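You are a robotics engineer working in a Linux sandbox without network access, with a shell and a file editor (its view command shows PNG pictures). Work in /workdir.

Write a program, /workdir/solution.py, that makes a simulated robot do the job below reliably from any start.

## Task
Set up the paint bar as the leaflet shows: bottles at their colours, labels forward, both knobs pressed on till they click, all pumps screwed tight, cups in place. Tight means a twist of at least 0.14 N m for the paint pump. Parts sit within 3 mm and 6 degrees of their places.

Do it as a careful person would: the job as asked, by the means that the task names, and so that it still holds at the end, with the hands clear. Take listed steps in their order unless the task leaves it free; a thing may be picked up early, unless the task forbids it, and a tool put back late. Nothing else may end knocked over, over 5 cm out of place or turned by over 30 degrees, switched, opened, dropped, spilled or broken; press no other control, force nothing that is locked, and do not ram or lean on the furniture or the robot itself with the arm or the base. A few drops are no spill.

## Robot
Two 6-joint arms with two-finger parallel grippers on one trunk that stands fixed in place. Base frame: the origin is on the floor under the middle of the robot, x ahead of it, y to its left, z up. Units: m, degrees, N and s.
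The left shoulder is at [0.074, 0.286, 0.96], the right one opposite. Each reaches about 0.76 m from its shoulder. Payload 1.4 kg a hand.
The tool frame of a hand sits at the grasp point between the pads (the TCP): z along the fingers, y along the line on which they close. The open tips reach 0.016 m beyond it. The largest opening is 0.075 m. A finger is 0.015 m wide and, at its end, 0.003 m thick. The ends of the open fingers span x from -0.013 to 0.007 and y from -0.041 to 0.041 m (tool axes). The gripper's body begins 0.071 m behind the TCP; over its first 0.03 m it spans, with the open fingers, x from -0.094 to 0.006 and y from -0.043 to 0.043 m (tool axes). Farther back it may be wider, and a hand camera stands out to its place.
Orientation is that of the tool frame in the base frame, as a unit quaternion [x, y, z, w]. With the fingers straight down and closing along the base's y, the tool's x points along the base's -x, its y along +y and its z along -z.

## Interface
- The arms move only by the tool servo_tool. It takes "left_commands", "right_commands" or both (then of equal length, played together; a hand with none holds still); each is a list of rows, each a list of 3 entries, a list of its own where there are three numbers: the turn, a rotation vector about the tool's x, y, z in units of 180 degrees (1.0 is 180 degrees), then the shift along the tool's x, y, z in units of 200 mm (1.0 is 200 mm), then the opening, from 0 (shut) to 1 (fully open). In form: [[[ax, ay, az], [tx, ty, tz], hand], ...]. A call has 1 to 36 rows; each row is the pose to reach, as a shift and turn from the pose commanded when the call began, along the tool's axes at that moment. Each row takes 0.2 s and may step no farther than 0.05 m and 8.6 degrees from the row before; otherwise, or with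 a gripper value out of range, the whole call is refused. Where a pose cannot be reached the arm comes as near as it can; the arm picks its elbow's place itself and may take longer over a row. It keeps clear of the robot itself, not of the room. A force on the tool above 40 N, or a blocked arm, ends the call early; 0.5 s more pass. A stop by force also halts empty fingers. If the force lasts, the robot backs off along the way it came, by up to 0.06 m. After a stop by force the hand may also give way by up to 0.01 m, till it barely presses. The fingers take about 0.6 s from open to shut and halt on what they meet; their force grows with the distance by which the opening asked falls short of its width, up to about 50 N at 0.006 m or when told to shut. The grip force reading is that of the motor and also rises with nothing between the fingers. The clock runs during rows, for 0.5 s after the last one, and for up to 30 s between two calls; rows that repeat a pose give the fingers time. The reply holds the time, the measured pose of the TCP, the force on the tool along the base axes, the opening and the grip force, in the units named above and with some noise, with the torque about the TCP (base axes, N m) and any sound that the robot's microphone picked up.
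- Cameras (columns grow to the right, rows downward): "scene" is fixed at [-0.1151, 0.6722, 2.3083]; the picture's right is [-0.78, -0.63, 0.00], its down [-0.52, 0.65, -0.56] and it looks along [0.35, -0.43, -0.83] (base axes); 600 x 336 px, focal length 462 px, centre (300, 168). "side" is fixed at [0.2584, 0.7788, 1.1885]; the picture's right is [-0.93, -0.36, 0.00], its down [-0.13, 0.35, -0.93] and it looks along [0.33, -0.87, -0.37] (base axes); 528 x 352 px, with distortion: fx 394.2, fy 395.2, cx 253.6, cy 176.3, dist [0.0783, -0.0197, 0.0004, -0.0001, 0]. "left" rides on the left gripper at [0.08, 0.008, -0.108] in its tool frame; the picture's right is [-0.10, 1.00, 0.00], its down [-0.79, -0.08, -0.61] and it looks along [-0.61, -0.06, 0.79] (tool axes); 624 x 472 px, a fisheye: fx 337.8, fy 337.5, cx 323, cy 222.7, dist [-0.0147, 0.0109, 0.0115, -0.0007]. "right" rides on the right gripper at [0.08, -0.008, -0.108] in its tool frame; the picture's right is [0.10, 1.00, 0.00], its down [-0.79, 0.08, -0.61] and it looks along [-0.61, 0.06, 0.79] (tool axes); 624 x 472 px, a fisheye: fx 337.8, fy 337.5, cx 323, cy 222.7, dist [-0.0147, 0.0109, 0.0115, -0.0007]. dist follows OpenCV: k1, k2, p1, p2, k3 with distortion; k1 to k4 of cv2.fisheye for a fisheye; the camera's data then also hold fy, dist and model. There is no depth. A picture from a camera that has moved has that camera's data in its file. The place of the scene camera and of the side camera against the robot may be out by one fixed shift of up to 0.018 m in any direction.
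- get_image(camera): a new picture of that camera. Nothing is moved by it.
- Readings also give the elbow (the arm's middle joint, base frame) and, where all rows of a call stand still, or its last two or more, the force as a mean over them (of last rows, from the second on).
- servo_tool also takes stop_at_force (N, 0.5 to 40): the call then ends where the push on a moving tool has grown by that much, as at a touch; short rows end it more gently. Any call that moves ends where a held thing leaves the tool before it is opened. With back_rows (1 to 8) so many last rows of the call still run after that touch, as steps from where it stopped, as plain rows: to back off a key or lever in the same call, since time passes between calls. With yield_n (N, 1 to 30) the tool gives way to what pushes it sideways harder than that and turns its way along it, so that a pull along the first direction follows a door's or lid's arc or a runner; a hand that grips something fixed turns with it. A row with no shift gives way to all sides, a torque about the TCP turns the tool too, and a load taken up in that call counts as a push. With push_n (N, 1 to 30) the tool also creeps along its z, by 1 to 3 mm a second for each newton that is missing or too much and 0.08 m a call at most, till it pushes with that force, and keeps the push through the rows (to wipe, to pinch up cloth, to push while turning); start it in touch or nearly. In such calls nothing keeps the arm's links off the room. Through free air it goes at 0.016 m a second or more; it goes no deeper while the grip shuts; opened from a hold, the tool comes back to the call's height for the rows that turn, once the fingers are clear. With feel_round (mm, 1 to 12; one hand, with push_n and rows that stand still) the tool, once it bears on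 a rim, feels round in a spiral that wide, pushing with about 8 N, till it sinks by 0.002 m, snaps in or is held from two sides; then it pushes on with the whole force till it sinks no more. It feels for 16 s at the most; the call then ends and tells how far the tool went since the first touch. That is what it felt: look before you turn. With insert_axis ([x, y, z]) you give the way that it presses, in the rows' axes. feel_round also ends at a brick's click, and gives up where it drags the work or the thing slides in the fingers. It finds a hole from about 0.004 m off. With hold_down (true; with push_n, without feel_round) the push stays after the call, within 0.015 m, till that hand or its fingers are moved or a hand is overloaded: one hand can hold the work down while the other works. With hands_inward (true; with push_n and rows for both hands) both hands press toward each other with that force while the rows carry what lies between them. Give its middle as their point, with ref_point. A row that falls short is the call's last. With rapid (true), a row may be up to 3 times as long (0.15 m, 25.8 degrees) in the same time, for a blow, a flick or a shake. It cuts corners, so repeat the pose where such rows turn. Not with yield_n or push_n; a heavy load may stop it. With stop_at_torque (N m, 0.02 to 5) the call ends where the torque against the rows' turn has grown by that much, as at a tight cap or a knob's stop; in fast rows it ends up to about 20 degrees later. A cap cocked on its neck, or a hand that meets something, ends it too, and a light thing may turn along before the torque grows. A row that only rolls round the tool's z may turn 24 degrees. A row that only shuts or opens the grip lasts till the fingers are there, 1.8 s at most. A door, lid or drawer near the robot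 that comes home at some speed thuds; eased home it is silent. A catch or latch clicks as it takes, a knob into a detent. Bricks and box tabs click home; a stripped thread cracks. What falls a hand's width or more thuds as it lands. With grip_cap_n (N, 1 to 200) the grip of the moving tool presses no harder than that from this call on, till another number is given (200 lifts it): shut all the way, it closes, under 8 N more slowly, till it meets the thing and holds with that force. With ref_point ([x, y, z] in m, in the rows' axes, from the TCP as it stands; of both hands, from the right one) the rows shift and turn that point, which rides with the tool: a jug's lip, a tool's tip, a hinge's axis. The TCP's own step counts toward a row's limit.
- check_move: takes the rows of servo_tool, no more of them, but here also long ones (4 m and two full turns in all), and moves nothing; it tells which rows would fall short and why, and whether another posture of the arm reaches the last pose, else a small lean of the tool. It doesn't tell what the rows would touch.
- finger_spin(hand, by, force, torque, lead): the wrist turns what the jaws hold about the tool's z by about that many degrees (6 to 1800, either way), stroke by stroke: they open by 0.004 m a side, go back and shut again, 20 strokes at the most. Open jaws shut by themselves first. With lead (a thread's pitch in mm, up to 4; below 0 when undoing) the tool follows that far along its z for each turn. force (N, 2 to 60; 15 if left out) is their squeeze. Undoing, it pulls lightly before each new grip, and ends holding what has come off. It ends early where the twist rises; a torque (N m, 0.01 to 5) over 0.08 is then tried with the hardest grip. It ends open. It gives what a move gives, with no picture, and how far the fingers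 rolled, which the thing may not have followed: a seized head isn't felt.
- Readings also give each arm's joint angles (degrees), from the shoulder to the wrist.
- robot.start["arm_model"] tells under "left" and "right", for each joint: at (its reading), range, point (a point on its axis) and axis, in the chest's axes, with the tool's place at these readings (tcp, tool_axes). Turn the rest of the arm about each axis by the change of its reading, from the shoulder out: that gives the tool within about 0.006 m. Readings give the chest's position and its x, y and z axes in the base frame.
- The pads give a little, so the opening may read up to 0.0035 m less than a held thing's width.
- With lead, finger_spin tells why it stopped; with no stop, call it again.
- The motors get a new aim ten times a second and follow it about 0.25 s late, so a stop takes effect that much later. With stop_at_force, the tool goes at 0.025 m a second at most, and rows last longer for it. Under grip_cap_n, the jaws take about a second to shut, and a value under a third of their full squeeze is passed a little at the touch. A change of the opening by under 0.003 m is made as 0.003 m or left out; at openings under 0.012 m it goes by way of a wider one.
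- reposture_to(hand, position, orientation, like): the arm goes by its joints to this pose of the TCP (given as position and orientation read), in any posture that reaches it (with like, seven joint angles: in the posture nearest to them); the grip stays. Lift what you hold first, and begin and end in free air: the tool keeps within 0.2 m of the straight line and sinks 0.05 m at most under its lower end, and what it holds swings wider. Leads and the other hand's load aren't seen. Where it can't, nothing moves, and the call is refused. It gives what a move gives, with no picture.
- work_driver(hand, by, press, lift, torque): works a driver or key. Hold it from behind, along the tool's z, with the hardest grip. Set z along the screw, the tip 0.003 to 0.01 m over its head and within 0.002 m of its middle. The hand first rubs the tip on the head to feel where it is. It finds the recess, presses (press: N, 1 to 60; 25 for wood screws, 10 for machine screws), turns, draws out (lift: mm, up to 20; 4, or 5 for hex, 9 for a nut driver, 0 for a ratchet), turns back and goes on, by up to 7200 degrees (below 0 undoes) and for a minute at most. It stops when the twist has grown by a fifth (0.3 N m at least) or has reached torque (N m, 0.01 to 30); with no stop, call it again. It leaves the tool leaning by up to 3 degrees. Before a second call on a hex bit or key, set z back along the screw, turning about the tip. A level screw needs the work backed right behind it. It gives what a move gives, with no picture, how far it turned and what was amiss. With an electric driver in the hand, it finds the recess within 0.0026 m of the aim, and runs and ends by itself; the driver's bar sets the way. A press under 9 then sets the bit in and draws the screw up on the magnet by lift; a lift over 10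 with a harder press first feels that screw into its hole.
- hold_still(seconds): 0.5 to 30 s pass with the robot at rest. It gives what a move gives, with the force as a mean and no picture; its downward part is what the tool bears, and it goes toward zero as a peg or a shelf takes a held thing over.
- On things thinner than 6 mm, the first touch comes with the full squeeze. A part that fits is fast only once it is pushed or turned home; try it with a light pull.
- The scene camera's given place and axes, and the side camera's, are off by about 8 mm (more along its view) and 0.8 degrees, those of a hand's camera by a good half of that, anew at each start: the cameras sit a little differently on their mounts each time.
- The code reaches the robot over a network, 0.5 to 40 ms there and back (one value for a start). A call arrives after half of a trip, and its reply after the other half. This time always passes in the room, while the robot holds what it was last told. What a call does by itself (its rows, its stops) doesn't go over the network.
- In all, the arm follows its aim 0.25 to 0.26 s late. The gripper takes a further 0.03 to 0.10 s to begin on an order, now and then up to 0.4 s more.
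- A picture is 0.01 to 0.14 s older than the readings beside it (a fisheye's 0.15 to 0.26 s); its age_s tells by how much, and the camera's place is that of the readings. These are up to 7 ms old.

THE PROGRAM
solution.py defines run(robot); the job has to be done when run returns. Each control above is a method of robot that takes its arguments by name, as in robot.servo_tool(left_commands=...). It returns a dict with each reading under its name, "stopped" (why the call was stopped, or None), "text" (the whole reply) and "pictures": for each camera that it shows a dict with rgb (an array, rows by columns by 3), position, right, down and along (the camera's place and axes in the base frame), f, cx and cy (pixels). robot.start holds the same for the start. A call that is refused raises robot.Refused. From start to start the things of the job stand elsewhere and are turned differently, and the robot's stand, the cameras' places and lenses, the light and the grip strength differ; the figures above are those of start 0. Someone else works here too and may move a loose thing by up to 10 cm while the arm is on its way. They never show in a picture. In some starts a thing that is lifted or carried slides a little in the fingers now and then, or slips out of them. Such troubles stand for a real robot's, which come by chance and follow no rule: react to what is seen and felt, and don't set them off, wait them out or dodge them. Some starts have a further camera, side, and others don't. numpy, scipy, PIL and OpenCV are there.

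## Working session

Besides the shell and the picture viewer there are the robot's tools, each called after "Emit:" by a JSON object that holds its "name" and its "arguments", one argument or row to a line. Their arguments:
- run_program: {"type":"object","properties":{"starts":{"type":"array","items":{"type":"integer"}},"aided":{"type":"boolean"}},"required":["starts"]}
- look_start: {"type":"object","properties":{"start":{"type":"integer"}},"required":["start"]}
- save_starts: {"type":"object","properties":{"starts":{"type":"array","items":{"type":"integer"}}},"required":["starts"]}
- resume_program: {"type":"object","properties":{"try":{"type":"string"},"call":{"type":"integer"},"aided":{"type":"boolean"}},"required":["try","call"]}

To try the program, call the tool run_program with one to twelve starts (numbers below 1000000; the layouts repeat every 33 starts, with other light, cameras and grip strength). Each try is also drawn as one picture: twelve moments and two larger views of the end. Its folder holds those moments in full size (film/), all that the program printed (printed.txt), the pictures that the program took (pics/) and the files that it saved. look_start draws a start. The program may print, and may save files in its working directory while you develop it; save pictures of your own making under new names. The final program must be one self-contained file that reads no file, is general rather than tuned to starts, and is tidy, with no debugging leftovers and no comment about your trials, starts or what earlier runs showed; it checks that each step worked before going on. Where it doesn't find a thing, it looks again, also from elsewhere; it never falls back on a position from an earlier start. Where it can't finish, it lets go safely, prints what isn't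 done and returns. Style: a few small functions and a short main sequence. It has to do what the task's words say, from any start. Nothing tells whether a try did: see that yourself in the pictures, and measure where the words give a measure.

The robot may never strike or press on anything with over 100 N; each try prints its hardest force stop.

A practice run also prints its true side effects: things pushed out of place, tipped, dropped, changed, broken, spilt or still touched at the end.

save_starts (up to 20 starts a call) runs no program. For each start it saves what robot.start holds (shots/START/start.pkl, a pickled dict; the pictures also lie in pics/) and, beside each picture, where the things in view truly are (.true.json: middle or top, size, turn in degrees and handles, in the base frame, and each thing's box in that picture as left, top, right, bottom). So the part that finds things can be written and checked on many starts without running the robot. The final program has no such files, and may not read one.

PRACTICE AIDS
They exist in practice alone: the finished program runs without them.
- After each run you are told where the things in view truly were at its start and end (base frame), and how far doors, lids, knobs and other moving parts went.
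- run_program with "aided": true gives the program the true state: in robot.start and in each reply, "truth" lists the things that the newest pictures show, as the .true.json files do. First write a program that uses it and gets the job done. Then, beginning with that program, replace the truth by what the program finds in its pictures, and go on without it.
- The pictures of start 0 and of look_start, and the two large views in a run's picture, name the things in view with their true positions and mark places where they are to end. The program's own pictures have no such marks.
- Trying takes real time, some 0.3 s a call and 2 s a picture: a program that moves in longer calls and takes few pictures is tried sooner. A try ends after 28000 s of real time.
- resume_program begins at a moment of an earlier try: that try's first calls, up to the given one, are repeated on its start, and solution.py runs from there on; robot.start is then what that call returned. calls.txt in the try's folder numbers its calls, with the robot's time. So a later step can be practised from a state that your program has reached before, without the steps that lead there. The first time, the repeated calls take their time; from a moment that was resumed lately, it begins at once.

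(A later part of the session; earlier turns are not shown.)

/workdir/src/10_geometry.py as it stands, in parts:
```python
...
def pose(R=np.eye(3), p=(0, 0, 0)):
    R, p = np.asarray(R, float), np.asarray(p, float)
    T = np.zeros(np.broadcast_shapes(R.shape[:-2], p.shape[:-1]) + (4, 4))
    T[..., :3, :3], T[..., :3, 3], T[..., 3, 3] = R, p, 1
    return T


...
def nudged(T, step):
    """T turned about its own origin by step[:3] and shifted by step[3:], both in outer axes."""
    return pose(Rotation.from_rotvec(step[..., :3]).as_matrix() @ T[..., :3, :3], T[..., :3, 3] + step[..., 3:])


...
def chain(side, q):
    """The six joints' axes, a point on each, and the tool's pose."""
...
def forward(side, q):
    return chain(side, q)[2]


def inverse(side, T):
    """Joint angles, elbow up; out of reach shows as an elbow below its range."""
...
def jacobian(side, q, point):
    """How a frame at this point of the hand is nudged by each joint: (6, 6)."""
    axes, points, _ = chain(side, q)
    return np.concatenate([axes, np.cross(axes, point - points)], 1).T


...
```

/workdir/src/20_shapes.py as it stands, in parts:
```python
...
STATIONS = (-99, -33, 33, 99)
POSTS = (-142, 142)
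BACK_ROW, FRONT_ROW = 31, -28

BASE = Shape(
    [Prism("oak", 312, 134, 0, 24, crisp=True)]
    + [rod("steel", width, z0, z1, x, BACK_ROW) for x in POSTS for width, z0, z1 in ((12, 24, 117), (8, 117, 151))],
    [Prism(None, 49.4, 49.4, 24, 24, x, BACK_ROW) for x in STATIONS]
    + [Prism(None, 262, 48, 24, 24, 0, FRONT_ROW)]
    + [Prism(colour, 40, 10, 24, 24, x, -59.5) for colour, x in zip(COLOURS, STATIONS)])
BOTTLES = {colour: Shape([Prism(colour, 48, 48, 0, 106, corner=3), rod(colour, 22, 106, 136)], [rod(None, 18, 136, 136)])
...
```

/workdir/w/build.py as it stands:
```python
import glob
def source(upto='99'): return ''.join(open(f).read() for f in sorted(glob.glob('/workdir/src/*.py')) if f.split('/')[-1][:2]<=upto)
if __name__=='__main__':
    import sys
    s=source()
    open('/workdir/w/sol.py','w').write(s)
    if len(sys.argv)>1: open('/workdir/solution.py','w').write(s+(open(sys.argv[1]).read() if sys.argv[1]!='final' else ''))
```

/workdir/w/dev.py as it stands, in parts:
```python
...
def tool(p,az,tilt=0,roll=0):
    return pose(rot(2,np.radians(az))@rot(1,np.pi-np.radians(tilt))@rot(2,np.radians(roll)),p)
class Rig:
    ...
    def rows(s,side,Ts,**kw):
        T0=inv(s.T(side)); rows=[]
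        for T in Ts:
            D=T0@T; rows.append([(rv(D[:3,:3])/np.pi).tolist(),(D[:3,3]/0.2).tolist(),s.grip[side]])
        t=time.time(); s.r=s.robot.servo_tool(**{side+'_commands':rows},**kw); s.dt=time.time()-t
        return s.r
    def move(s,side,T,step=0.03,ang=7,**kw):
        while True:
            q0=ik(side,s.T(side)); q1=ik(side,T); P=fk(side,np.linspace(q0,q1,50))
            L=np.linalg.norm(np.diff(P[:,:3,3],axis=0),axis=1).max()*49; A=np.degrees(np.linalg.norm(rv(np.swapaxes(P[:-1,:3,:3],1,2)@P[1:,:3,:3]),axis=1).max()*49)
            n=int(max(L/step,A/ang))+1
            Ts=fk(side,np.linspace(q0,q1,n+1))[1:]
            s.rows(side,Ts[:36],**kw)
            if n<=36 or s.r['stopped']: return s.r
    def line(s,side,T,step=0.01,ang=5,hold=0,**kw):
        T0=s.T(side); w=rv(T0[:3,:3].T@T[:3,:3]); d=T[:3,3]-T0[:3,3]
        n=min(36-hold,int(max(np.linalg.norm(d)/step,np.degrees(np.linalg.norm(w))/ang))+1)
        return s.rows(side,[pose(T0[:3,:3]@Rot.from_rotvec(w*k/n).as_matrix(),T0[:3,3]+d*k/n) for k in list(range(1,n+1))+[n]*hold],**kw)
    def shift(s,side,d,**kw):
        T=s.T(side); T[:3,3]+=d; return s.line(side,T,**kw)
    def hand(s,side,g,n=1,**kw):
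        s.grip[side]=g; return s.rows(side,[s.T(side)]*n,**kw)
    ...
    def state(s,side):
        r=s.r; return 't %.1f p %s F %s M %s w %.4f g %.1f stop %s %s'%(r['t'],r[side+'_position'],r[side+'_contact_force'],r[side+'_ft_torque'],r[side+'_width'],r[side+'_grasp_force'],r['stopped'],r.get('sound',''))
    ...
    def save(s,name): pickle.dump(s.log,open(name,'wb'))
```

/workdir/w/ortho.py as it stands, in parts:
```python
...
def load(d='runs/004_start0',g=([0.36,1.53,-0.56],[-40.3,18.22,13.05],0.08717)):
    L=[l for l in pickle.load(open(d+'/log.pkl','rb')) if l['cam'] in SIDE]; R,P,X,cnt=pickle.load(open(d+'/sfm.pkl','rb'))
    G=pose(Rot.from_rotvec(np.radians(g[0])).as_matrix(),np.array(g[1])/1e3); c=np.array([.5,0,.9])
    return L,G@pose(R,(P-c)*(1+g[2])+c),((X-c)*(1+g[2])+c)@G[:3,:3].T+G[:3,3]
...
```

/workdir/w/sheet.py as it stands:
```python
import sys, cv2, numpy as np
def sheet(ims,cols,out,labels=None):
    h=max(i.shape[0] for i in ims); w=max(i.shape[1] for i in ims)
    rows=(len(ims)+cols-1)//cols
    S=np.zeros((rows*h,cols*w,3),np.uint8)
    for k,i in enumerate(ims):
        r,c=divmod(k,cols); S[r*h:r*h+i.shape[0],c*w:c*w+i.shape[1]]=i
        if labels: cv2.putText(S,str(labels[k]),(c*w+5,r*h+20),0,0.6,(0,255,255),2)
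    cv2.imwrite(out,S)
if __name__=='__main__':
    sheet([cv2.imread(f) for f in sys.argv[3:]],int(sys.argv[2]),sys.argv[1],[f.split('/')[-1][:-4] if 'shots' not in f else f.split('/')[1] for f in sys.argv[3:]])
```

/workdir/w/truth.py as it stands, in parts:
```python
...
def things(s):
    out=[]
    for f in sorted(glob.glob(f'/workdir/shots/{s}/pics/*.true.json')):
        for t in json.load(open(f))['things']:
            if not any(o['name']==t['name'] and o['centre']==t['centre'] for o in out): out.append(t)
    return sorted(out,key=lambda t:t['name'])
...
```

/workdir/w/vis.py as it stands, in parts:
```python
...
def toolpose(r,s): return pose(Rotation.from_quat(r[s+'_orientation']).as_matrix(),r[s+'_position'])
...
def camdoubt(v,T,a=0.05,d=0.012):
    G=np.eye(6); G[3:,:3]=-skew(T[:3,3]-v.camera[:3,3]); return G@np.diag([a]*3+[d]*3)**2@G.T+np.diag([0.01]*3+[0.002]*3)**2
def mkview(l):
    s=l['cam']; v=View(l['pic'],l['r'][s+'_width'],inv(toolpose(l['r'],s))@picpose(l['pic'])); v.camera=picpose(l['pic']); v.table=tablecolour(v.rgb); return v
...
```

```bash
cd /workdir/w; python - <<'E'
import re
s=open('../src/20_shapes.py').read()
s=s.replace('POSTS = (-142, 142)','POSTS = (-143, 143)').replace('BACK_ROW, FRONT_ROW = 31, -28','BACK_ROW, FRONT_ROW = 31, -27.5')
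s=s.replace('312, 134, 0, 24','312, 134, 0, 22').replace('((12, 24, 117), (8, 117, 151))','((11.6, 22, 115.5), (7.7, 115.5, 149))').replace('49.4, 24, 24','49.4, 22, 22').replace('262, 48, 24, 24','262, 48.6, 22, 22').replace('40, 10, 24, 24, x, -59.5','40, 10.4, 22, 22, x, -59')
open('../src/20_shapes.py','w').write(s)
E
cat >> vis.py <<'E'
def joints(side,a):
    a=rad(a); s=-SIDES[side]; return np.array([s*a[0],a[1],a[3],a[4],s*(a[5]-np.pi/2),s*a[6]])
def gravity(side,q,load=0):
    A,P,T=chain(side,q); tau=np.zeros((len(q),6))
    for j,m,c in [(1,1.4,(P[:,1]+P[:,2])/2),(2,1.0,(P[:,2]+P[:,3])/2),(3,.45,(P[:,3]+P[:,4])/2),(4,.35,P[:,4]),(5,.75,(T@[-.04,0,-.1,1])[:,:3]),(5,load,T[:,:3,3])]:
        tau[:,:j+1]+=(np.cross(c[:,None]-P,[0,0,-9.8*m])*A).sum(2)[:,:j+1]
    return tau
E
cat > t1.py <<'E'
from vis import *
import time,truth
for st in (0,13,2):
    L=[l for l in pickle.load(open(f'/workdir/runs/004_start{st}/log.pkl','rb')) if l['cam'] in SIDES]
    items=[x for x in map(truepose,truth.things(st)) if x]
    B=[T for s,T in items if s is BASE][0]; out=[]
    for i,l in enumerate(L):
        v=mkview(l); f=fit(v,BASE,B,camdoubt(v,B)); C0=v.camera
        v.camera=B@inv(f.pose)@v.camera; f=fit(v,BASE,B,camdoubt(v,B,0.01,0.004),[x for x in items if x[0] is not BASE]); C=B@inv(f.pose)@v.camera
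        out.append(dict(side=l['cam'],r=l['r'],C0=C0,C=C,info=f.information,sup=f.support,B=B))
    pickle.dump(out,open(f'e{st}.pkl','wb'))
E
python t1.py
cat > errfit2.py <<'E'
from vis import *
from scipy.optimize import least_squares
def ex(x): return pose(Rotation.from_rotvec(x[...,:3]).as_matrix(),x[...,3:])
def study(E,uses,show=False):
  D={}; B=E[0]['B']
  for s in SIDES:
    e=[x for x in E if x['side']==s]
    if not e: continue
    q=np.array([joints(s,x['r'][s+'_joint angles']) for x in e]); T=np.array([toolpose(x['r'],s) for x in e])
    M=(inv(T)@np.array([x['C0'] for x in e]))[0]
    tm=np.array([jacobian(s,qq,t[:3,3]).T@np.r_[x['r'][s+'_ft_torque'],x['r'][s+'_contact_force']] for qq,t,x in zip(q,T,e)])
    dq=np.diff(q,axis=0,prepend=q[:1]); ok=np.array([x['sup']>0.48 for x in e])
    if show: print(np.c_[deg(dq),tm])
    D[s]=(T,q,M,np.array([x['C'] for x in e]),gravity(s,q),np.clip(dq/0.02,-1,1),tm,ok)
  for use in uses:
    def res(x,show=False):
        out=[]
        for n,s in enumerate(D):
            T0,q,M,C,tau,dq,tm,ok=D[s]; p=x[6+50*n:56+50*n]
            qq=q+p[:6]+('g' in use)*p[12:18]*tau+('s' in use)*p[18:24]*np.tanh(tau/0.05)+('d' in use)*p[24:30]*dq+('k' in use)*p[36:42]*q+('c' in use)*(p[36:42]*np.sin(q)+p[42:48]*np.cos(q))+('m' in use)*p[30:36]*tm
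            T=forward(s,qq)@inv(forward(s,q))@T0@ex(p[6:12])@M
            Bs=nudged(B,x[:6]); Bm=T@inv(C)@B
            e=np.c_[deg(gap(Bs,Bm)[:,:3]),1e3*gap(T,Bs@inv(B)@C)[:,3:]][ok]
            if show:
                print(use,s,'rms',e.std(0),'off',deg(p[:6]),'hand',deg(p[6:9]),p[9:12]*1e3)
                for k,a in(('g',12),('s',18),('d',24),('m',30),('k',36),('c',36),('c',42)):
                    if k in use: print('     ',k,deg(p[a:a+6]))
            out.append((e*[5,5,5,1,1,1]).ravel()); out.append(p[6:12]*[100,100,100,300,300,300])
        return np.concatenate(out+[x*10,x[:6]*[2000,2000,100,1000,1000,2000]])
    r=least_squares(res,np.zeros(106)); res(r.x,True)
if __name__=='__main__':
  for st in (0,13,2): print('start',st); study(pickle.load(open(f'e{st}.pkl','rb')),['ogd','ogm','ogdc'] if st else ['o','og','ogd','ogm','ogdm','ogds','ogdc'],st==0 and 0)
E
python errfit2.py
```

```text
start 0
o left rms [0.5  0.57 0.66 2.68 3.71 2.37] off [-0.46 -0.2   0.46  0.77 -0.39  1.83] hand [-0.03  0.24  0.09] [ 8.28 -2.76  2.  ]
o right rms [0.56 0.46 0.53 1.74 2.79 2.3 ] off [-0.62  0.58 -0.18  2.43  0.23  0.95] hand [-0.28  0.3  -0.1 ] [-0.81  4.46 -2.43]
og left rms [0.48 0.51 0.62 2.64 3.72 1.59] off [-0.47 -0.95  4.75  0.87 -0.41  1.74] hand [0.02 0.21 0.11] [ 8.48 -2.78  3.36]
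      g [ 0.    0.06 -0.82  0.4   1.35 10.26]
og right rms [0.48 0.34 0.48 1.48 2.83 2.17] off [-0.59  0.35  1.48  2.22  0.22  0.91] hand [-0.26  0.28 -0.1 ] [-0.64  4.32 -1.43]
      g [ 0.    0.02 -0.37  1.28  0.63 14.02]
ogd left rms [0.4  0.36 0.53 2.51 3.08 1.77] off [-0.59 -0.53  4.63  0.78 -0.5   1.65] hand [0.1  0.11 0.1 ] [ 8.03 -2.89  1.4 ]
      g [ 0.    0.05 -0.79 -0.06  0.85  7.49]
      d [-0.27 -0.4  -0.45 -0.36 -0.45 -0.47]
ogd right rms [0.32 0.26 0.4  1.29 1.82 1.66] off [-0.53  0.9   2.43  2.16  0.33  1.1 ] hand [-0.34  0.19 -0.08] [-0.78  4.28 -4.13]
      g [-0.   -0.02 -0.49  0.69 -0.56  9.26]
      d [-0.39 -0.16 -0.37 -0.2  -0.63 -0.41]
ogm left rms [0.48 0.51 0.64 2.46 3.5  1.33] off [-0.5  -1.12  5.07  0.79 -0.4   1.74] hand [0.02 0.22 0.1 ] [ 8.49 -2.62  3.63]
      g [ 0.    0.07 -0.88  0.56  1.34  9.03]
      m [ 0.29 -0.55  0.28 -0.08 -0.03  1.03]
ogm right rms [0.44 0.33 0.48 1.3  2.67 1.78] off [-0.61  0.52  2.96  1.92  0.29  0.96] hand [-0.24  0.28 -0.11] [-0.97  3.95 -2.08]
      g [-0.   -0.01 -0.59  1.36  0.71 12.37]
      m [-0.34  0.01  0.75 -0.51  0.12  3.75]
ogdm left rms [0.36 0.34 0.57 2.25 2.95 1.59] off [-0.59 -0.61  5.13  0.75 -0.52  1.66] hand [0.11 0.17 0.09] [ 8.18 -2.79  1.57]
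      g [ 0.    0.05 -0.89  0.07  0.74  5.22]
      d [-0.3  -0.24 -0.33 -0.36 -0.54 -0.5 ]
      m [ 0.31 -0.42  0.23 -0.16 -1.76  1.82]
ogdm right rms [0.27 0.27 0.38 1.16 1.76 1.52] off [-0.55  0.9   2.88  2.    0.4   1.04] hand [-0.33  0.21 -0.09] [-0.88  4.15 -4.26]
      g [-0.   -0.02 -0.57  0.85 -0.5  10.11]
      d [-0.42 -0.15 -0.17 -0.08 -0.67 -0.36]
      m [-0.12 -0.05  0.64 -0.62 -1.36  3.73]
ogds left rms [0.38 0.35 0.49 2.55 3.1  1.82] off [-0.6  -0.31  2.42  0.36 -0.51  1.65] hand [0.1  0.13 0.09] [ 8.09 -2.9   1.49]
      g [-0.    0.06 -0.82 -0.02 -2.1   1.12]
      s [-0.   -0.31  2.42  0.35  0.62  0.41]
      d [-0.25 -0.42 -0.48 -0.37 -0.57 -0.46]
ogds right rms [0.3  0.27 0.39 1.22 1.82 1.69] off [-0.54  0.49  1.17  2.14  0.33  1.07] hand [-0.34  0.18 -0.09] [-0.77  4.32 -4.27]
      g [-0.   -0.03 -0.47  0.21 -1.27 -0.55]
      s [-0.    0.49  1.17  0.31  0.19  0.68]
      d [-0.4  -0.17 -0.38 -0.26 -0.66 -0.43]
ogdc left rms [0.38 0.32 0.43 2.51 2.94 1.75] off [ 1.2  -2.03  5.39  1.03 -0.17  1.72] hand [0.1  0.06 0.08] [ 7.78 -2.88  2.7 ]
      g [-0.   -0.03 -0.56 -1.88 -3.91  1.34]
      d [-0.33 -0.47 -0.53 -0.43 -0.51 -0.38]
      c [ 1.68  0.8  -1.28 -1.12 -1.75 -0.25]
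      c [-0.89  1.42  0.94  1.82 -0.38 -0.23]
ogdc right rms [0.3  0.25 0.36 1.18 1.6  1.34] off [-1.27  6.38 -1.89  2.8  -0.06  1.26] hand [-0.33  0.28 -0.08] [-0.1   4.21 -1.4 ]
      g [ 0.   -0.95  0.23  0.57  0.81  9.64]
      d [-0.44 -0.19 -0.45 -0.23 -0.66 -0.41]
      c [ 0.98  8.11 -0.05  0.12  0.78 -0.14]
      c [ 0.77 -0.74 -0.71 -0.31  0.57 -0.17]
start 13
ogd left rms [0.26 0.32 0.48 1.48 1.33 0.99] off [0.76 0.36 1.3  0.66 1.41 0.92] hand [ 0.12 -0.52  0.08] [ 9.14 -2.2  -4.18]
      g [ 0.    0.02 -0.31  0.85  0.09  4.04]
      d [-0.5  -0.17 -0.07 -0.21 -0.42 -0.52]
ogd right rms [0.27 0.32 0.4  1.47 1.75 2.21] off [ 0.12 -0.51  1.57 -1.2  -0.07 -1.1 ] hand [ 0.21 -0.31 -0.  ] [ 4.93 -1.21 -3.79]
      g [ 0.    0.05 -0.17  1.62  0.49  0.95]
      d [-0.39 -0.21 -0.15 -0.16 -0.61 -0.62]
ogm left rms [0.45 0.39 0.66 1.85 2.3  1.35] off [ 0.7  -0.15  0.34  1.06  1.41  0.69] hand [ 0.08 -0.62  0.1 ] [ 8.43 -2.08 -1.51]
      g [-0.    0.06 -0.16  1.36  0.42  4.03]
      m [-0.98  0.5  -0.28  0.32  1.94  1.57]
ogm right rms [0.44 0.41 0.62 2.38 2.66 1.97] off [ 0.02 -0.75 -0.88 -0.97 -0.34 -1.38] hand [ 0.19 -0.24 -0.01] [ 5.42 -0.56 -1.5 ]
      g [-0.    0.04  0.29  1.56  1.76  7.54]
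      m [ 0.22  0.36  0.07 -0.25  0.58  2.65]
ogdc left rms [0.24 0.26 0.44 1.29 1.21 0.89] off [ 1.8  -0.49  2.56  0.78  1.75  0.88] hand [ 0.13 -0.45  0.08] [ 9.53 -2.08 -3.66]
      g [ 0.   -0.18 -0.35  1.95  4.06 -3.64]
      d [-0.55 -0.12 -0.04 -0.18 -0.45 -0.33]
      c [ 0.58  1.85 -0.94  0.1   1.92 -0.22]
      c [-1.21  1.99  0.38 -1.17 -0.44 -0.12]
ogdc right rms [0.2  0.33 0.36 1.37 1.52 2.2 ] off [ 0.17  2.19  0.93 -0.78 -0.77 -1.16] hand [ 0.14 -0.34 -0.  ] [ 4.53 -0.98 -2.27]
      g [ 0.   -0.09 -0.16  2.47 -5.33  1.25]
      d [-0.47 -0.17 -0.12 -0.18 -0.59 -0.63]
      c [ 0.49 -0.66  1.25 -0.71 -2.16 -0.02]
      c [-0.63 -1.81  0.98 -1.26  0.8   0.29]
start 2
ogd left rms [0.32 0.31 0.33 1.2  1.13 1.45] off [ 0.4  -0.53 -0.55 -2.23 -0.31 -2.08] hand [-0.11 -0.1   0.05] [ 3.38 -2.89 -7.25]
      g [  0.     0.08   0.08   0.42   0.36 -10.24]
      d [-0.23 -0.35 -0.17 -0.19 -0.06 -0.58]
ogd right rms [0.39 0.42 0.53 2.59 2.56 1.38] off [ 0.64 -1.52  4.47 -5.2   1.16  1.38] hand [-0.02  0.12 -0.1 ] [-6.28  4.81  2.12]
      g [ 0.    0.04 -0.54  1.27 -0.04  7.11]
      d [-0.37 -0.74 -0.98 -0.63 -0.54 -0.57]
ogm left rms [0.39 0.52 0.5  1.43 1.57 2.02] off [ 0.45  0.03 -0.52 -2.15 -0.28 -1.77] hand [-0.03 -0.09  0.06] [ 3.94 -3.26 -5.94]
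      g [-0.    0.01  0.06  0.59  0.24 -5.04]
      m [ 0.08 -0.22  0.15 -0.9  -0.83  0.48]
ogm right rms [0.57 0.5  0.48 3.05 3.23 1.49] off [ 0.78 -1.09  3.39 -4.48  1.28  1.52] hand [ 0.04  0.02 -0.08] [-6.47  3.5   3.37]
      g [ 0.   -0.02 -0.4   0.79 -0.08  4.52]
      m [ 0.33 -0.96  0.97 -1.24 -0.59  8.36]
ogdc left rms [0.29 0.3  0.29 1.07 1.15 1.29] off [-0.63 -3.38 -1.01 -2.35 -0.56 -2.24] hand [-0.06 -0.02  0.06] [ 3.48 -3.03 -5.39]
      g [ 0.   -0.27  0.6  -1.06  5.29 -7.45]
      d [-0.35 -0.38 -0.23 -0.23 -0.08 -0.43]
      c [ 0.32  4.29 -1.9  -0.69  2.42 -0.21]
      c [1.04 4.15 0.83 1.87 0.17 0.29]
ogdc right rms [0.3  0.29 0.45 1.8  2.92 1.01] off [ 0.79 -5.33 11.03 -7.32 -0.54  1.64] hand [ 0.    0.26 -0.11] [-6.07  4.62 -1.59]
      g [-0.    0.45 -1.29  1.95  0.21 -5.03]
      d [-0.45 -0.28 -0.32 -0.22 -0.55 -0.56]
      c [ 0.34 -5.33 -0.24 -0.45 -0.12 -0.49]
      c [-0.32  1.38  3.15  1.77  2.09  0.16]
```

```bash
cd /workdir; cat > solution.py <<'E'
import sys,os,time
def run(robot):
    sys.path.insert(0,'/workdir/w')
    from dev import Rig,tool,ik,fk,np,pose,rot,SIDE,inv
    g=Rig(robot)
    base=[t for t in robot.start['truth'] if 'base' in t['name']][0]
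    c=np.array(base['centre']); rng=np.random.default_rng(1)
    st=int(os.getcwd().split('start')[-1])
    s='left' if st!=2 else 'right'
    o='right' if s=='left' else 'left'
    g.move(o,tool([0.3,0.45*SIDE[o],1.05],20*SIDE[o],20))
    d=c[:2]-[0.06,0.3*SIDE[s]]; az=np.degrees(np.arctan2(d[1],d[0])); u=d/np.linalg.norm(d)
    T=tool([*(c[:2]-0.09*u),0.97],az,15,az*0.7)
    g.move(s,T); print(g.err(s,T)); g.pic(s)
    for k in range(3): g.hand(s,1); print(g.err(s,T))
    def step(dq,n=2):
        q=ik(s,g.T(s)); g.rows(s,fk(s,np.linspace(q,q+np.radians(dq),n+1)[1:])); g.hand(s,1); g.pic(s,tag=list(dq))
    if st==0:
        for j in range(6):
            for a in (2,.4,.4,-.4,-.4,-.4,-.4,-.4,-.4,-2,.8,.8,.8): step(np.eye(6)[j]*a)
    else:
        q0=ik(s,g.T(s))
        for k in range(70):
            dq=rng.normal(size=6)*rng.choice([.3,.6,1.5])-0.15*np.degrees(ik(s,g.T(s))-q0); step(dq)
    g.save('log.pkl')
E
```

```text
(no output)
```

Emit:
{"name": "run_program", "arguments": {
  "starts": [0,2,13],
  "aided": true
}}

```text
start 0: the program ran to its end; ended at 136 s after 240 calls; force stops 0; side effects: none; picture: runs/006_start0/film.png
truly, at the start (base frame, m): paint bar base middle [0.553, -0.079, 0.816], turned -95.0 degrees; white paint bottle middle [0.726, 0.201, 0.808], turned -83.0 degrees; portion cup middle [0.46, 0.313, 0.762], turned -90.0 degrees; yellow paint bottle middle [0.535, 0.225, 0.814], turned -94.0 degrees; portion cup middle [0.457, 0.204, 0.762], turned 136.0 degrees; red paint bottle middle [0.717, 0.285, 0.808], turned -167.0 degrees; portion cup middle [0.39, 0.313, 0.762], turned -90.0 degrees; blue paint bottle middle [0.535, 0.313, 0.814], turned -96.0 degrees; portion cup middle [0.372, 0.199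, 0.762], turned 154.0 degrees; neck plate middle [0.511, -0.309, 0.758], turned 2.0 degrees; cup rail middle [0.51, 0.137, 0.754], turned 0.0 degrees; paint pump middle [0.424, -0.411, 0.761], turned -14.0 degrees; paint pump middle [0.486, -0.473, 0.823], turned 2.0 degrees; paint pump middle [0.591, -0.43, 0.761], turned -67.0 degrees; paint pump middle [0.727, -0.374, 0.755], turned -25.0 degrees; post knob middle [0.463, -0.357, 0.755], turned 37.0 degrees
truly, at the end (base frame, m): paint bar base middle [0.553, -0.079, 0.816], turned -95.0 degrees; white paint bottle middle [0.726, 0.201, 0.808], turned -83.0 degrees; portion cup middle [0.46, 0.313, 0.762], turned -90.0 degrees; yellow paint bottle middle [0.535, 0.225, 0.814], turned -94.0 degrees; portion cup middle [0.457, 0.204, 0.762], turned 136.0 degrees; red paint bottle middle [0.717, 0.285, 0.808], turned -167.0 degrees; portion cup middle [0.39, 0.313, 0.762], turned -90.0 degrees; blue paint bottle middle [0.535, 0.313, 0.814], turned -96.0 degrees; portion cup middle [0.372, 0.199, 0.762], turned 154.0 degrees; neck plate middle [0.511, -0.309, 0.758], turned 2.0 degrees; cup rail middle [0.51, 0.137, 0.754], turned 0.0 degrees; paint pump middle [0.424, -0.411, 0.761], turned -14.0 degrees; paint pump middle [0.486, -0.473, 0.823], turned 2.0 degrees; paint pump middle [0.591, -0.43, 0.761], turned -67.0 degrees; paint pump middle [0.727, -0.374, 0.755], turned -25.0 degrees; post knob middle [0.463, -0.357, 0.755], turned 37.0 degrees
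err [-166.2   33.9   39.1] [5.36 9.76 9.06]
err [-166.2   33.9   39.1] [5.36 9.76 9.06]
err [-166.2   33.9   39.1] [5.36 9.76 9.06]
err [-166.1   33.9   39.1] [5.36 9.76 9.06]

start 2: the program ran to its end; ended at 123 s after 216 calls; force stops 0; side effects: none; picture: runs/006_start2/film.png
truly, at the start (base frame, m): paint bar base middle [0.453, -0.077, 0.816], turned -90.0 degrees; white paint bottle middle [0.618, 0.222, 0.808], turned 54.0 degrees; portion cup middle [0.36, 0.313, 0.762], turned -90.0 degrees; yellow paint bottle middle [0.434, 0.201, 0.814], turned 4.0 degrees; portion cup middle [0.372, 0.199, 0.762], turned -8.0 degrees; red paint bottle middle [0.525, 0.313, 0.814], turned -87.0 degrees; portion cup middle [0.29, 0.313, 0.762], turned -90.0 degrees; blue paint bottle middle [0.435, 0.313, 0.814], turned -96.0 degrees; portion cup middle [0.266, 0.232, 0.762], turned -149.0 degrees; neck plate middle [0.421, -0.294, 0.758], turned -1.0 degrees; cup rail middle [0.41, 0.137, 0.754], turned 0.0 degrees; paint pump middle [0.283, -0.49, 0.761], turned 94.0 degrees; paint pump middle [0.43, -0.493, 0.755], turned -13.0 degrees; paint pump middle [0.475, -0.4, 0.761], turned 5.0 degrees; paint pump middle [0.572, -0.417, 0.762], turned -48.0 degrees; post knob middle [0.336, -0.383, 0.755], turned -118.0 degrees
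truly, at the end (base frame, m): paint bar base middle [0.453, -0.077, 0.816], turned -90.0 degrees; white paint bottle middle [0.618, 0.222, 0.808], turned 54.0 degrees; portion cup middle [0.36, 0.313, 0.762], turned -90.0 degrees; yellow paint bottle middle [0.434, 0.201, 0.814], turned 4.0 degrees; portion cup middle [0.372, 0.199, 0.762], turned -8.0 degrees; red paint bottle middle [0.525, 0.313, 0.814], turned -87.0 degrees; portion cup middle [0.29, 0.313, 0.762], turned -90.0 degrees; blue paint bottle middle [0.435, 0.313, 0.814], turned -96.0 degrees; portion cup middle [0.266, 0.232, 0.762], turned -149.0 degrees; neck plate middle [0.421, -0.294, 0.758], turned -1.0 degrees; cup rail middle [0.41, 0.137, 0.754], turned 0.0 degrees; paint pump middle [0.283, -0.49, 0.761], turned 94.0 degrees; paint pump middle [0.43, -0.493, 0.755], turned -13.0 degrees; paint pump middle [0.475, -0.4, 0.761], turned 5.0 degrees; paint pump middle [0.572, -0.417, 0.762], turned -48.0 degrees; post knob middle [0.336, -0.383, 0.755], turned -118.0 degrees
err [-3.2 -0.6  0. ] [0.13 0.49 0.08]
err [-2.9 -0.4  0.1] [0.13 0.49 0.08]
err [-2.9 -0.3  0.1] [0.23 0.49 0.21]
err [-2.9 -0.3  0.1] [0.23 0.49 0.21]

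start 13: the program ran to its end; ended at 120 s after 216 calls; force stops 0; side effects: none; picture: runs/006_start13/film.png
truly, at the start (base frame, m): paint bar base middle [0.491, 0.194, 0.816], turned 155.0 degrees; white paint bottle middle [0.625, 0.475, 0.814], turned -85.0 degrees; portion cup middle [0.458, 0.589, 0.762], turned 152.0 degrees; yellow paint bottle middle [0.524, 0.468, 0.814], turned -179.0 degrees; portion cup middle [0.46, 0.483, 0.762], turned -90.0 degrees; red paint bottle middle [0.717, 0.513, 0.808], turned -136.0 degrees; portion cup middle [0.39, 0.563, 0.762], turned -90.0 degrees; blue paint bottle middle [0.535, 0.563, 0.814], turned -96.0 degrees; portion cup middle [0.372, 0.465, 0.762], turned 33.0 degrees; neck plate middle [0.511, -0.048, 0.758], turned 0.0 degrees; cup rail middle [0.51, 0.387, 0.754], turned 0.0 degrees; paint pump middle [0.418, -0.235, 0.761], turned -168.0 degrees; paint pump middle [0.479, -0.21, 0.823], turned 0.0 degrees; paint pump middle [0.533, -0.254, 0.761], turned 123.0 degrees; paint pump middle [0.662, -0.176, 0.761], turned -78.0 degrees; post knob middle [0.397, -0.147, 0.755], turned -88.0 degrees
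truly, at the end (base frame, m): paint bar base middle [0.491, 0.194, 0.816], turned 155.0 degrees; white paint bottle middle [0.625, 0.475, 0.814], turned -85.0 degrees; portion cup middle [0.458, 0.589, 0.762], turned 152.0 degrees; yellow paint bottle middle [0.524, 0.468, 0.814], turned -179.0 degrees; portion cup middle [0.46, 0.483, 0.762], turned -90.0 degrees; red paint bottle middle [0.717, 0.513, 0.808], turned -136.0 degrees; portion cup middle [0.39, 0.563, 0.762], turned -90.0 degrees; blue paint bottle middle [0.535, 0.563, 0.814], turned -96.0 degrees; portion cup middle [0.372, 0.465, 0.762], turned 33.0 degrees; neck plate middle [0.511, -0.048, 0.758], turned 0.0 degrees; cup rail middle [0.51, 0.387, 0.754], turned 0.0 degrees; paint pump middle [0.418, -0.235, 0.761], turned -168.0 degrees; paint pump middle [0.479, -0.21, 0.823], turned 0.0 degrees; paint pump middle [0.533, -0.254, 0.761], turned 123.0 degrees; paint pump middle [0.662, -0.176, 0.761], turned -78.0 degrees; post knob middle [0.397, -0.147, 0.755], turned -88.0 degrees
err [-1.5  1.5  0.7] [ 0.07  0.2  -0.01]
err [-1.   1.4  0.7] [-0.03  0.09 -0.14]
err [-1.   1.4  0.7] [-0.03  0.09 -0.14]
err [-1.   1.3  0.7] [-0.03  0.09 -0.14]
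```

```bash
cd /workdir/w; head -c 900 ../runs/006_start0/calls.txt; cat > t1.py <<'E'
from vis import *
import time,truth
import matplotlib
E
python -c "import matplotlib" ; cat > t1.py <<'E'
from vis import *
import time,truth
for st in (0,13,2):
    L=[l for l in pickle.load(open(f'/workdir/runs/006_start{st}/log.pkl','rb')) if l['cam'] in SIDES]
    items=[x for x in map(truepose,truth.things(st)) if x]
    B=[T for s,T in items if s is BASE][0]; out=[]; D=np.eye(4)
    for i,l in enumerate(L):
        v=mkview(l); C0=v.camera; v.camera=D@C0; f=fit(v,BASE,B,camdoubt(v,B,*((0.02,0.005) if i else ())))
        v.camera=B@inv(f.pose)@v.camera; f=fit(v,BASE,B,camdoubt(v,B,0.01,0.004),[x for x in items if x[0] is not BASE]); C=B@inv(f.pose)@v.camera; D=C@inv(C0)
        out.append(dict(side=l['cam'],r=l['r'],C0=C0,C=C,info=f.information,sup=f.support,B=B,tag=l['tag']))
    pickle.dump(out,open(f'f{st}.pkl','wb'))
    s=out[0]['side']; M=inv(toolpose(out[0]['r'],s))@out[0]['C0']
    q=np.array([inverse(s,o['C0']@inv(M)) for o in out]); qt=np.array([inverse(s,o['C']@inv(M)) for o in out]); e=deg(qt-q); e-=e.mean(0)
    print(st,np.mean([o['sup'] for o in out]),deg(q[0]))
    if st==0:
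        for k in range(1,79):
            j=(k-1)//13; print(j,'%.1f %.2f'%(out[k]['tag'][j],deg(q[k,j]-q[k-1,j])),e[k], deg(q[k]-q[k-1]) if k<14 else '')
E
python t1.py
```

```text
1 1.8 s servo_tool
2 2.9 s servo_tool
3 3.0 s get_image
4 3.7 s servo_tool
5 4.4 s servo_tool
6 5.1 s servo_tool
7 6.1 s servo_tool
8 6.8 s servo_tool
9 6.8 s get_image
10 7.7 s servo_tool
11 8.4 s servo_tool
12 8.5 s get_image
13 9.4 s servo_tool
14 10.1 s servo_tool
15 10.1 s get_image
16 11.1 s servo_tool
17 11.8 s servo_tool
18 11.8 s get_image
19 12.7 s servo_tool
20 13.4 s servo_tool
21 13.5 s get_image
22 14.4 s servo_tool
23 15.1 s servo_tool
24 15.1 s get_image
25 16.1 s servo_tool
26 16.8 s servo_tool
27 16.8 s get_image
28 17.7 s servo_tool
29 18.4 s servo_tool
30 18.5 s get_image
31 19.4 s servo_tool
32 20.1 s servo_tool
33 20.1 s get_image
34 21.1 s servo_tool
35 21.8 s servo_tool
36 21.8 s get_image
37 22.7 s servo_tool
38 23.5 s servo_tool
39 23.5 s get_image
40 24.4 s servo_tool
41 25.1 s servo_tool
42 25.1 s get_image
43 26.1 s servo_tool
44 26.8 s servo_tool
45 26.8 s g0 0.6233385595231296 [-44.38  31.48  57.11  87.42  -0.29 -42.31]
0 2.0 2.07 [-0.09  0.25 -0.53  0.34  0.01 -0.05] [ 2.07  0.09 -0.12  0.13  0.12  0.21]
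0 0.4 0.36 [-0.31 -0.13  0.2  -0.12 -0.16 -0.24] [ 0.36 -0.03  0.05 -0.06 -0.    0.12]
0 0.4 0.30 [-0.24  0.04 -0.17  0.13 -0.08 -0.14] [ 0.3   0.03 -0.04  0.05 -0.01 -0.06]
0 -0.4 -0.16 [-0.11  0.06 -0.24  0.2  -0.08 -0.11] [-0.16  0.04 -0.05  0.01 -0.01 -0.05]
0 -0.4 -0.17 [ 0.07  0.03 -0.07  0.02 -0.07 -0.14] [-0.17 -0.05  0.05 -0.01  0.    0.16]
0 -0.4 -0.48 [ 0.08  0.2  -0.4   0.24 -0.07 -0.11] [-0.48 -0.01 -0.01  0.08  0.01 -0.04]
0 -0.4 -0.34 [ 0.11 -0.04  0.07 -0.05 -0.04 -0.05] [-0.34  0.01 -0.03  0.05 -0.   -0.04]
0 -0.4 -0.35 [ 0.22  0.28 -0.56  0.34  0.07  0.08] [-0.35 -0.06  0.13 -0.05  0.02  0.07]
0 -0.4 -0.51 [ 0.17 -0.08  0.26 -0.2  -0.02  0.05] [-0.51  0.06 -0.2   0.15  0.02  0.01]
0 -2.0 -2.00 [ 0.05  0.2  -0.18  0.04 -0.13 -0.17] [-2.   -0.02  0.08 -0.08  0.05 -0.06]
0 0.8 0.35 [-0.18  0.08 -0.03 -0.03 -0.07 -0.07] [ 0.35  0.04 -0.05  0.12 -0.02 -0.05]
0 0.8 0.90 [-0.27  0.34 -0.49  0.27 -0.09 -0.23] [ 0.9   0.08 -0.05 -0.14 -0.01  0.04]
0 0.8 0.76 [-0.24  0.39 -0.64  0.39 -0.07 -0.18] [ 0.76 -0.03  0.29 -0.24 -0.    0.04]
1 2.0 1.48 [-0.05 -0.17  0.33 -0.28  0.03  0.07] 
1 0.4 0.29 [ 0.06 -0.23  0.41 -0.31  0.1   0.2 ] 
1 0.4 0.65 [ 0.05 -0.15  0.33 -0.3   0.13  0.17] 
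1 -0.4 0.01 [ 0.05 -0.07  0.18 -0.17  0.11  0.11] 
1 -0.4 -0.06 [ 0.08 -0.13  0.33 -0.26  0.14  0.21] 
1 -0.4 0.05 [-0.03  0.03 -0.01 -0.07  0.09  0.03] 
1 -0.4 -0.07 [-0.13 -0.03  0.16 -0.14 -0.01 -0.05] 
1 -0.4 -0.68 [-0.1  -0.02  0.16 -0.13  0.03 -0.06] 
1 -0.4 -0.22 [-0.12 -0.13  0.36 -0.25 -0.01  0.01] 
1 -2.0 -2.00 [-0.17 -0.04  0.11 -0.   -0.06 -0.05] 
1 0.8 0.02 [-0.1   0.02 -0.06  0.07 -0.02 -0.02] 
1 0.8 0.05 [-0.01 -0.2   0.29 -0.13  0.02  0.06] 
1 0.8 1.00 [ 0.12 -0.15  0.15 -0.03  0.12  0.19] 
2 2.0 1.45 [-0.05  0.09 -0.19  0.11  0.07 -0.14] 
2 0.4 0.98 [ 0.08  0.05 -0.16  0.01  0.1   0.05] 
2 0.4 -0.08 [-0.03  0.16 -0.35  0.19  0.09 -0.07] 
2 -0.4 -0.10 [-0.03  0.36 -0.69  0.39  0.05 -0.14] 
2 -0.4 -0.21 [-0.1   0.07 -0.1   0.01  0.01 -0.11] 
2 -0.4 -0.34 [-0.14  0.43 -0.92  0.59  0.01 -0.22] 
2 -0.4 -0.48 [-0.01 -0.09  0.02 -0.02  0.13  0.07] 
2 -0.4 -0.47 [ 0.01 -0.03  0.04 -0.04  0.08  0.06] 
2 -0.4 -0.06 [-0.04 -0.17  0.29 -0.15  0.06  0.09] 
2 -2.0 -2.42 [ 0.07  0.11 -0.12  0.09  0.04  0.15] 
2 0.8 0.87 [-0.03  0.36 -0.68  0.48  0.03 -0.03] 
2 0.8 0.69 [ 0.12  0.03 -0.1   0.14  0.09  0.16] 
2 0.8 0.23 [ 0.04 -0.2   0.28 -0.17  0.08  0.12] 
3 2.0 -0.08 [ 0.11 -0.15  0.35 -0.27  0.14  0.24] 
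3 0.4 0.00 [-0.03 -0.13  0.27 -0.26  0.05  0.06] 
3 0.4 -0.03 [-0.01  0.09 -0.17  0.07  0.08  0.  ] 
3 -0.4 0.05 [-0.05 -0.18  0.38 -0.36 -0.   -0.  ] 
3 -0.4 -0.05 [-0.11  0.06 -0.04 -0.03 -0.04 -0.1 ] 
3 -0.4 -0.07 [-0.19 -0.01  0.08 -0.1  -0.1  -0.16] 
3 -0.4 -0.37 [-0.11  0.05 -0.12  0.07 -0.07 -0.11] 
3 -0.4 -0.56 [ 0.05 -0.01 -0.02  0.04  0.05  0.11] 
3 -0.4 -0.25 [ 0.1  -0.32  0.55 -0.31  0.04  0.27] 
3 -2.0 -1.66 [ 0.15  0.16 -0.26  0.21  0.05  0.21] 
3 0.8 0.20 [-0.14 -0.25  0.58 -0.43 -0.15 -0.09] 
3 0.8 0.32 [-0.02  0.07 -0.08  0.07 -0.04 -0.08] 
3 0.8 0.86 [-0.12  0.06 -0.11  0.12 -0.1  -0.22] 
4 2.0 1.74 [ 0.06 -0.05  0.04  0.   -0.03  0.08] 
4 0.4 0.23 [-0.09  0.02  0.03 -0.07 -0.19 -0.16] 
4 0.4 0.47 [ 0.02  0.03 -0.04  0.02 -0.14 -0.03] 
4 -0.4 -0.05 [ 0.18  0.36 -0.7   0.46  0.07  0.08] 
4 -0.4 -0.26 [ 0.14 -0.12  0.26 -0.2   0.    0.17] 
4 -0.4 -0.23 [-0.03  0.04 -0.03  0.   -0.05 -0.09] 
4 -0.4 -0.32 [ 0.   -0.21  0.44 -0.28 -0.01  0.05] 
4 -0.4 -0.42 [ 0.04  0.19 -0.44  0.29  0.1   0.06] 
4 -0.4 -0.19 [-0.06  0.18 -0.54  0.41  0.08 -0.02] 
4 -2.0 -2.15 [-0.04  0.13 -0.16  0.06  0.04 -0.04] 
4 0.8 0.40 [ 0.    0.02 -0.02 -0.   -0.02 -0.  ] 
4 0.8 0.43 [ 0.13 -0.33  0.55 -0.31 -0.02  0.16] 
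4 0.8 0.81 [ 0.19 -0.07  0.03  0.    0.02  0.14] 
5 2.0 1.38 [ 0.11  0.1  -0.17  0.15 -0.02 -0.1 ] 
5 0.4 0.64 [ 0.14  0.02 -0.09  0.13 -0.   -0.04] 
5 0.4 0.01 [ 0.13 -0.07  0.09  0.01 -0.02 -0.02] 
5 -0.4 0.03 [ 0.11 -0.06  0.05  0.06 -0.02 -0.04] 
5 -0.4 -0.08 [ 0.21 -0.07  0.08  0.02  0.04  0.22] 
5 -0.4 -0.19 [ 0.08 -0.13  0.15  0.   -0.02  0.11] 
5 -0.4 -0.28 [ 0.1  -0.05  0.06  0.05 -0.04  0.04] 
5 -0.4 -0.39 [ 0.22 -0.38  0.64 -0.35  0.04  0.29] 
5 -0.4 -0.35 [-0.   -0.07  0.07  0.01 -0.06 -0.09] 
5 -2.0 -2.01 [ 0.03  0.13 -0.22  0.18 -0.04 -0.03] 
5 0.8 0.03 [ 0.05  0.15 -0.25  0.2  -0.03 -0.02] 
5 0.8 0.80 [-0.04 -0.21  0.41 -0.26 -0.17 -0.14] 
5 0.8 0.73 [ 0.1  -0.38  0.6  -0.32 -0.02  0.09] 
13 0.6061465459381788 [-12.44  13.27  91.15  60.8    0.33  -8.33]
2 0.608939649142922 [27.08 14.5  89.91 60.98 -1.   18.3 ]Traceback (most recent call last):
  File "<string>", line 1, in <module>
    import matplotlib
ModuleNotFoundError: No module named 'matplotlib'
```

```bash
cd /workdir/w; cat > t2.py <<'E'
from vis import *
from scipy.optimize import least_squares
def play(u,h,s0):
    y=u[0]-s0*h; out=[]
    for x in u: y=np.clip(y,x-h,x+h); out.append(y)
    return np.array(out)
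for st in (0,13,2):
    out=pickle.load(open(f'f{st}.pkl','rb')); s=out[0]['side']; M=inv(toolpose(out[0]['r'],s))@out[0]['C0']; B=out[0]['B']
    q=np.array([inverse(s,o['C0']@inv(M)) for o in out]); qr=np.array([joints(s,o['r'][s+'_joint angles']) for o in out])
    print('start',st,'ik-vs-read std',deg(q-qr).std(0))
    cmd=q[0]+np.cumsum([np.zeros(6)]+[rad(o['tag']) for o in out[1:]],0)
    if st:
      r=least_squares(lambda x:deg(play(cmd,abs(x[:6]),x[12:])+x[6:12]-q)[3:].ravel(),np.r_[np.full(6,.005),np.zeros(12)]); print(' stiction',deg(r.x[:6]),'rms',r.fun.reshape(-1,6).std(0))
      tm=np.array([jacobian(s,qq,np.array(o['r'][s+'_position'])).T@np.r_[o['r'][s+'_ft_torque'],o['r'][s+'_contact_force']] for qq,o in zip(q,out)])
      print(' torque std',tm.std(0),'kp',[round(np.polyfit((cmd-q)[:,j],tm[:,j],1)[0],1) for j in range(6)],'corr',[round(np.corrcoef((cmd-q)[:,j],tm[:,j])[0,1],2) for j in range(6)])
    Bc=np.array([inv(o['C'])@B for o in out]); W=np.array([np.linalg.cholesky(o['info']).T for o in out])
    def err(x,mode):
        qq=q+x[:6]
        if mode=='play': qq=play(q,abs(x[12:18]),0)+x[:6]
        if mode=='sign': qq=qq-x[12:18]*np.sign(np.diff(play(q,0.0005,0),axis=0,prepend=q[:1]))
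        C=forward(s,qq)@M; return gap(nudged(B,x[6:12]),C@Bc)[3:]
    for mode in ('none','play','sign'):
        r=least_squares(lambda x:np.r_[np.einsum('nij,nj->ni',W[3:],err(x,mode)).ravel(),x*100],np.r_[np.zeros(12),np.full(6,.004)]); e=err(r.x,mode)
        print(' ',mode,deg(r.x[12:]),'rms',deg(e[:,:3].std(0)),1e3*e[:,3:].std(0))
E
python t2.py
```

```text
start 0 ik-vs-read std [0.03 0.04 0.07 0.04 0.03 0.03]
  none [0. 0. 0. 0. 0. 0.] rms [0.07 0.06 0.09] [0.56 0.78 0.32]
  play [ 0.12 -0.    0.    0.01  0.01  0.05] rms [0.08 0.06 0.06] [0.23 0.29 0.29]
  sign [0.08 0.   0.   0.   0.05 0.04] rms [0.08 0.06 0.08] [0.36 0.54 0.3 ]
start 13 ik-vs-read std [0.03 0.05 0.06 0.03 0.03 0.03]
 stiction [0.25 0.52 0.31 0.28 0.27 0.27] rms [0.11 0.15 0.22 0.18 0.14 0.13]
 torque std [0.16 0.19 0.27 0.19 0.08 0.03] kp [np.float64(-11.7), np.float64(0.7), np.float64(-18.6), np.float64(-7.2), np.float64(0.4), np.float64(-0.4)] corr [np.float64(-0.26), np.float64(0.03), np.float64(-0.44), np.float64(-0.19), np.float64(0.02), np.float64(-0.07)]
  none [0. 0. 0. 0. 0. 0.] rms [0.09 0.07 0.15] [0.4  1.14 0.67]
  play [0.16 0.05 0.01 0.02 0.04 0.03] rms [0.11 0.07 0.04] [0.29 0.33 0.52]
  sign [0.13 0.05 0.01 0.02 0.05 0.03] rms [0.09 0.07 0.08] [0.34 0.65 0.57]
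start 2 ik-vs-read std [0.03 0.04 0.05 0.04 0.03 0.04]
 stiction [0.21 0.53 0.23 0.28 0.25 0.24] rms [0.13 0.19 0.23 0.24 0.12 0.14]
 torque std [0.2  0.22 0.27 0.16 0.1  0.03] kp [np.float64(-0.8), np.float64(-4.8), np.float64(-9.8), np.float64(-10.0), np.float64(0.3), np.float64(-0.2)] corr [np.float64(-0.01), np.float64(-0.17), np.float64(-0.19), np.float64(-0.35), np.float64(0.01), np.float64(-0.03)]
  none [0. 0. 0. 0. 0. 0.] rms [0.09 0.15 0.14] [0.66 0.92 0.37]
  play [ 0.14 -0.    0.01  0.01  0.06  0.03] rms [0.08 0.14 0.05] [0.26 0.26 0.37]
  sign [0.12 0.   0.01 0.01 0.04 0.04] rms [0.08 0.14 0.07] [0.36 0.48 0.38]
```

```bash
cd /workdir
cat > solution.py <<'E'
import sys,os,time
def run(robot):
    sys.path.insert(0,'/workdir/w')
    from dev import Rig,tool,ik,fk,np,pose,rot,SIDE,inv,rv
    g=Rig(robot); st=int(os.getcwd().split('start')[-1]); rng=np.random.default_rng(st)
    def P(s,az,r,z,tilt,roll):
        a=az*SIDE[s]; return tool([0.06+r*np.cos(np.radians(a)),0.3*SIDE[s]+r*np.sin(np.radians(a)),z],a,tilt,roll*SIDE[s])
    for s in SIDE: g.move(s,P(s,40,0.27,1.03,8,0))
    for s in SIDE:
        for v in [(40,.27,1.03,8,20),(10,.27,1.03,8,-10),(-20,.27,1.03,8,10),(-50,.27,1.03,8,-35),(-50,.4,1.04,25,-10),(-20,.4,1.04,25,-35),(10,.4,1.04,25,25),(40,.4,1.04,25,55)]:
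            g.move(s,P(s,*v),step=0.04,ang=8); g.hand(s,1); g.pic(s)
        g.move(s,P(s,40,0.27,1.03,8,0))
    g.save('log.pkl')
    if st not in (1,3,8): return
    s='left'; h=np.radians([.25,.52,.28,.28,.26,.26])
    def step(dqs):
        q=ik(s,g.T(s)); g.rows(s,fk(s,q+np.array(dqs)))
    def e(T): M=g.T(s); return '%.1f/%.2f'%(1e3*np.linalg.norm((M-T)[:3,3]),np.degrees(np.linalg.norm(rv(M[:3,:3]@T[:3,:3].T))))
    for mode in 'ABCDE':
      for k in range(3):
        T=P(s,-30+20*k,0.40,0.97,20,20); q0=ik(s,g.T(s)); g.move(s,pose(T[:3,:3],T[:3,3]+[0,0,0.02])); g.line(s,T); 
        last=np.sign(ik(s,T)-ik(s,pose(T[:3,:3],T[:3,3]+[0,0,0.02]))); last[[0,4,5]]=np.sign(ik(s,T)-q0)[[0,4,5]]; way=last.copy()
        T[:3,3]+=rng.normal(size=3)*0.0015; qt=ik(s,T); out=[e(T)]
        for it in range(5):
            q=ik(s,g.T(s)); d=qt-q
            if mode=='A': step([d,d])
            if mode=='B':
                new=np.where(abs(d)>np.radians(0.06),np.sign(d),last); step([d+0.6*h*(new-last)]*2); last=new
            if mode=='C': b=way*np.radians(1.5); step([d-b,d-b,d-b*.6,d-b*.3,d,d])
            if mode=='D': step([d+h*a for a in (2,-1.7,1.4,-1.1,0.8,-.5,0)])
            if mode=='E': step([d+h*a for a in (1.3,1.3,-1,-1,0.7,.7,-.4,0)])
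            out.append(e(T))
        print(mode,*out)
    # contact with the table
    pl=[t for t in robot.start['truth'] if 'plate' in t['name']][0]['centre']
    T=tool([pl[0]-0.14,pl[1]+0.1,0.80],-30,15,0); s='right' ; T=tool([pl[0]-0.14,pl[1]+0.12,0.80],20,15,0)
    g.hand(s,0); g.move(s,pose(T[:3,:3],T[:3,3]+[0,0,0.2])); g.line(s,T,step=0.03)
    for f in (3,5,8):
        g.shift(s,[0,0,-0.06],stop_at_force=f); print(f,g.state(s)); 
        if f==8: break
        g.line(s,T)
    print(g.r['text'])
    for k in range(5): g.shift(s,[0,0,-0.005],hold=2); print(g.state(s))
    g.shift(s,[0,0,0.05]); print(g.state(s))
E
```

```text
(no output)
```

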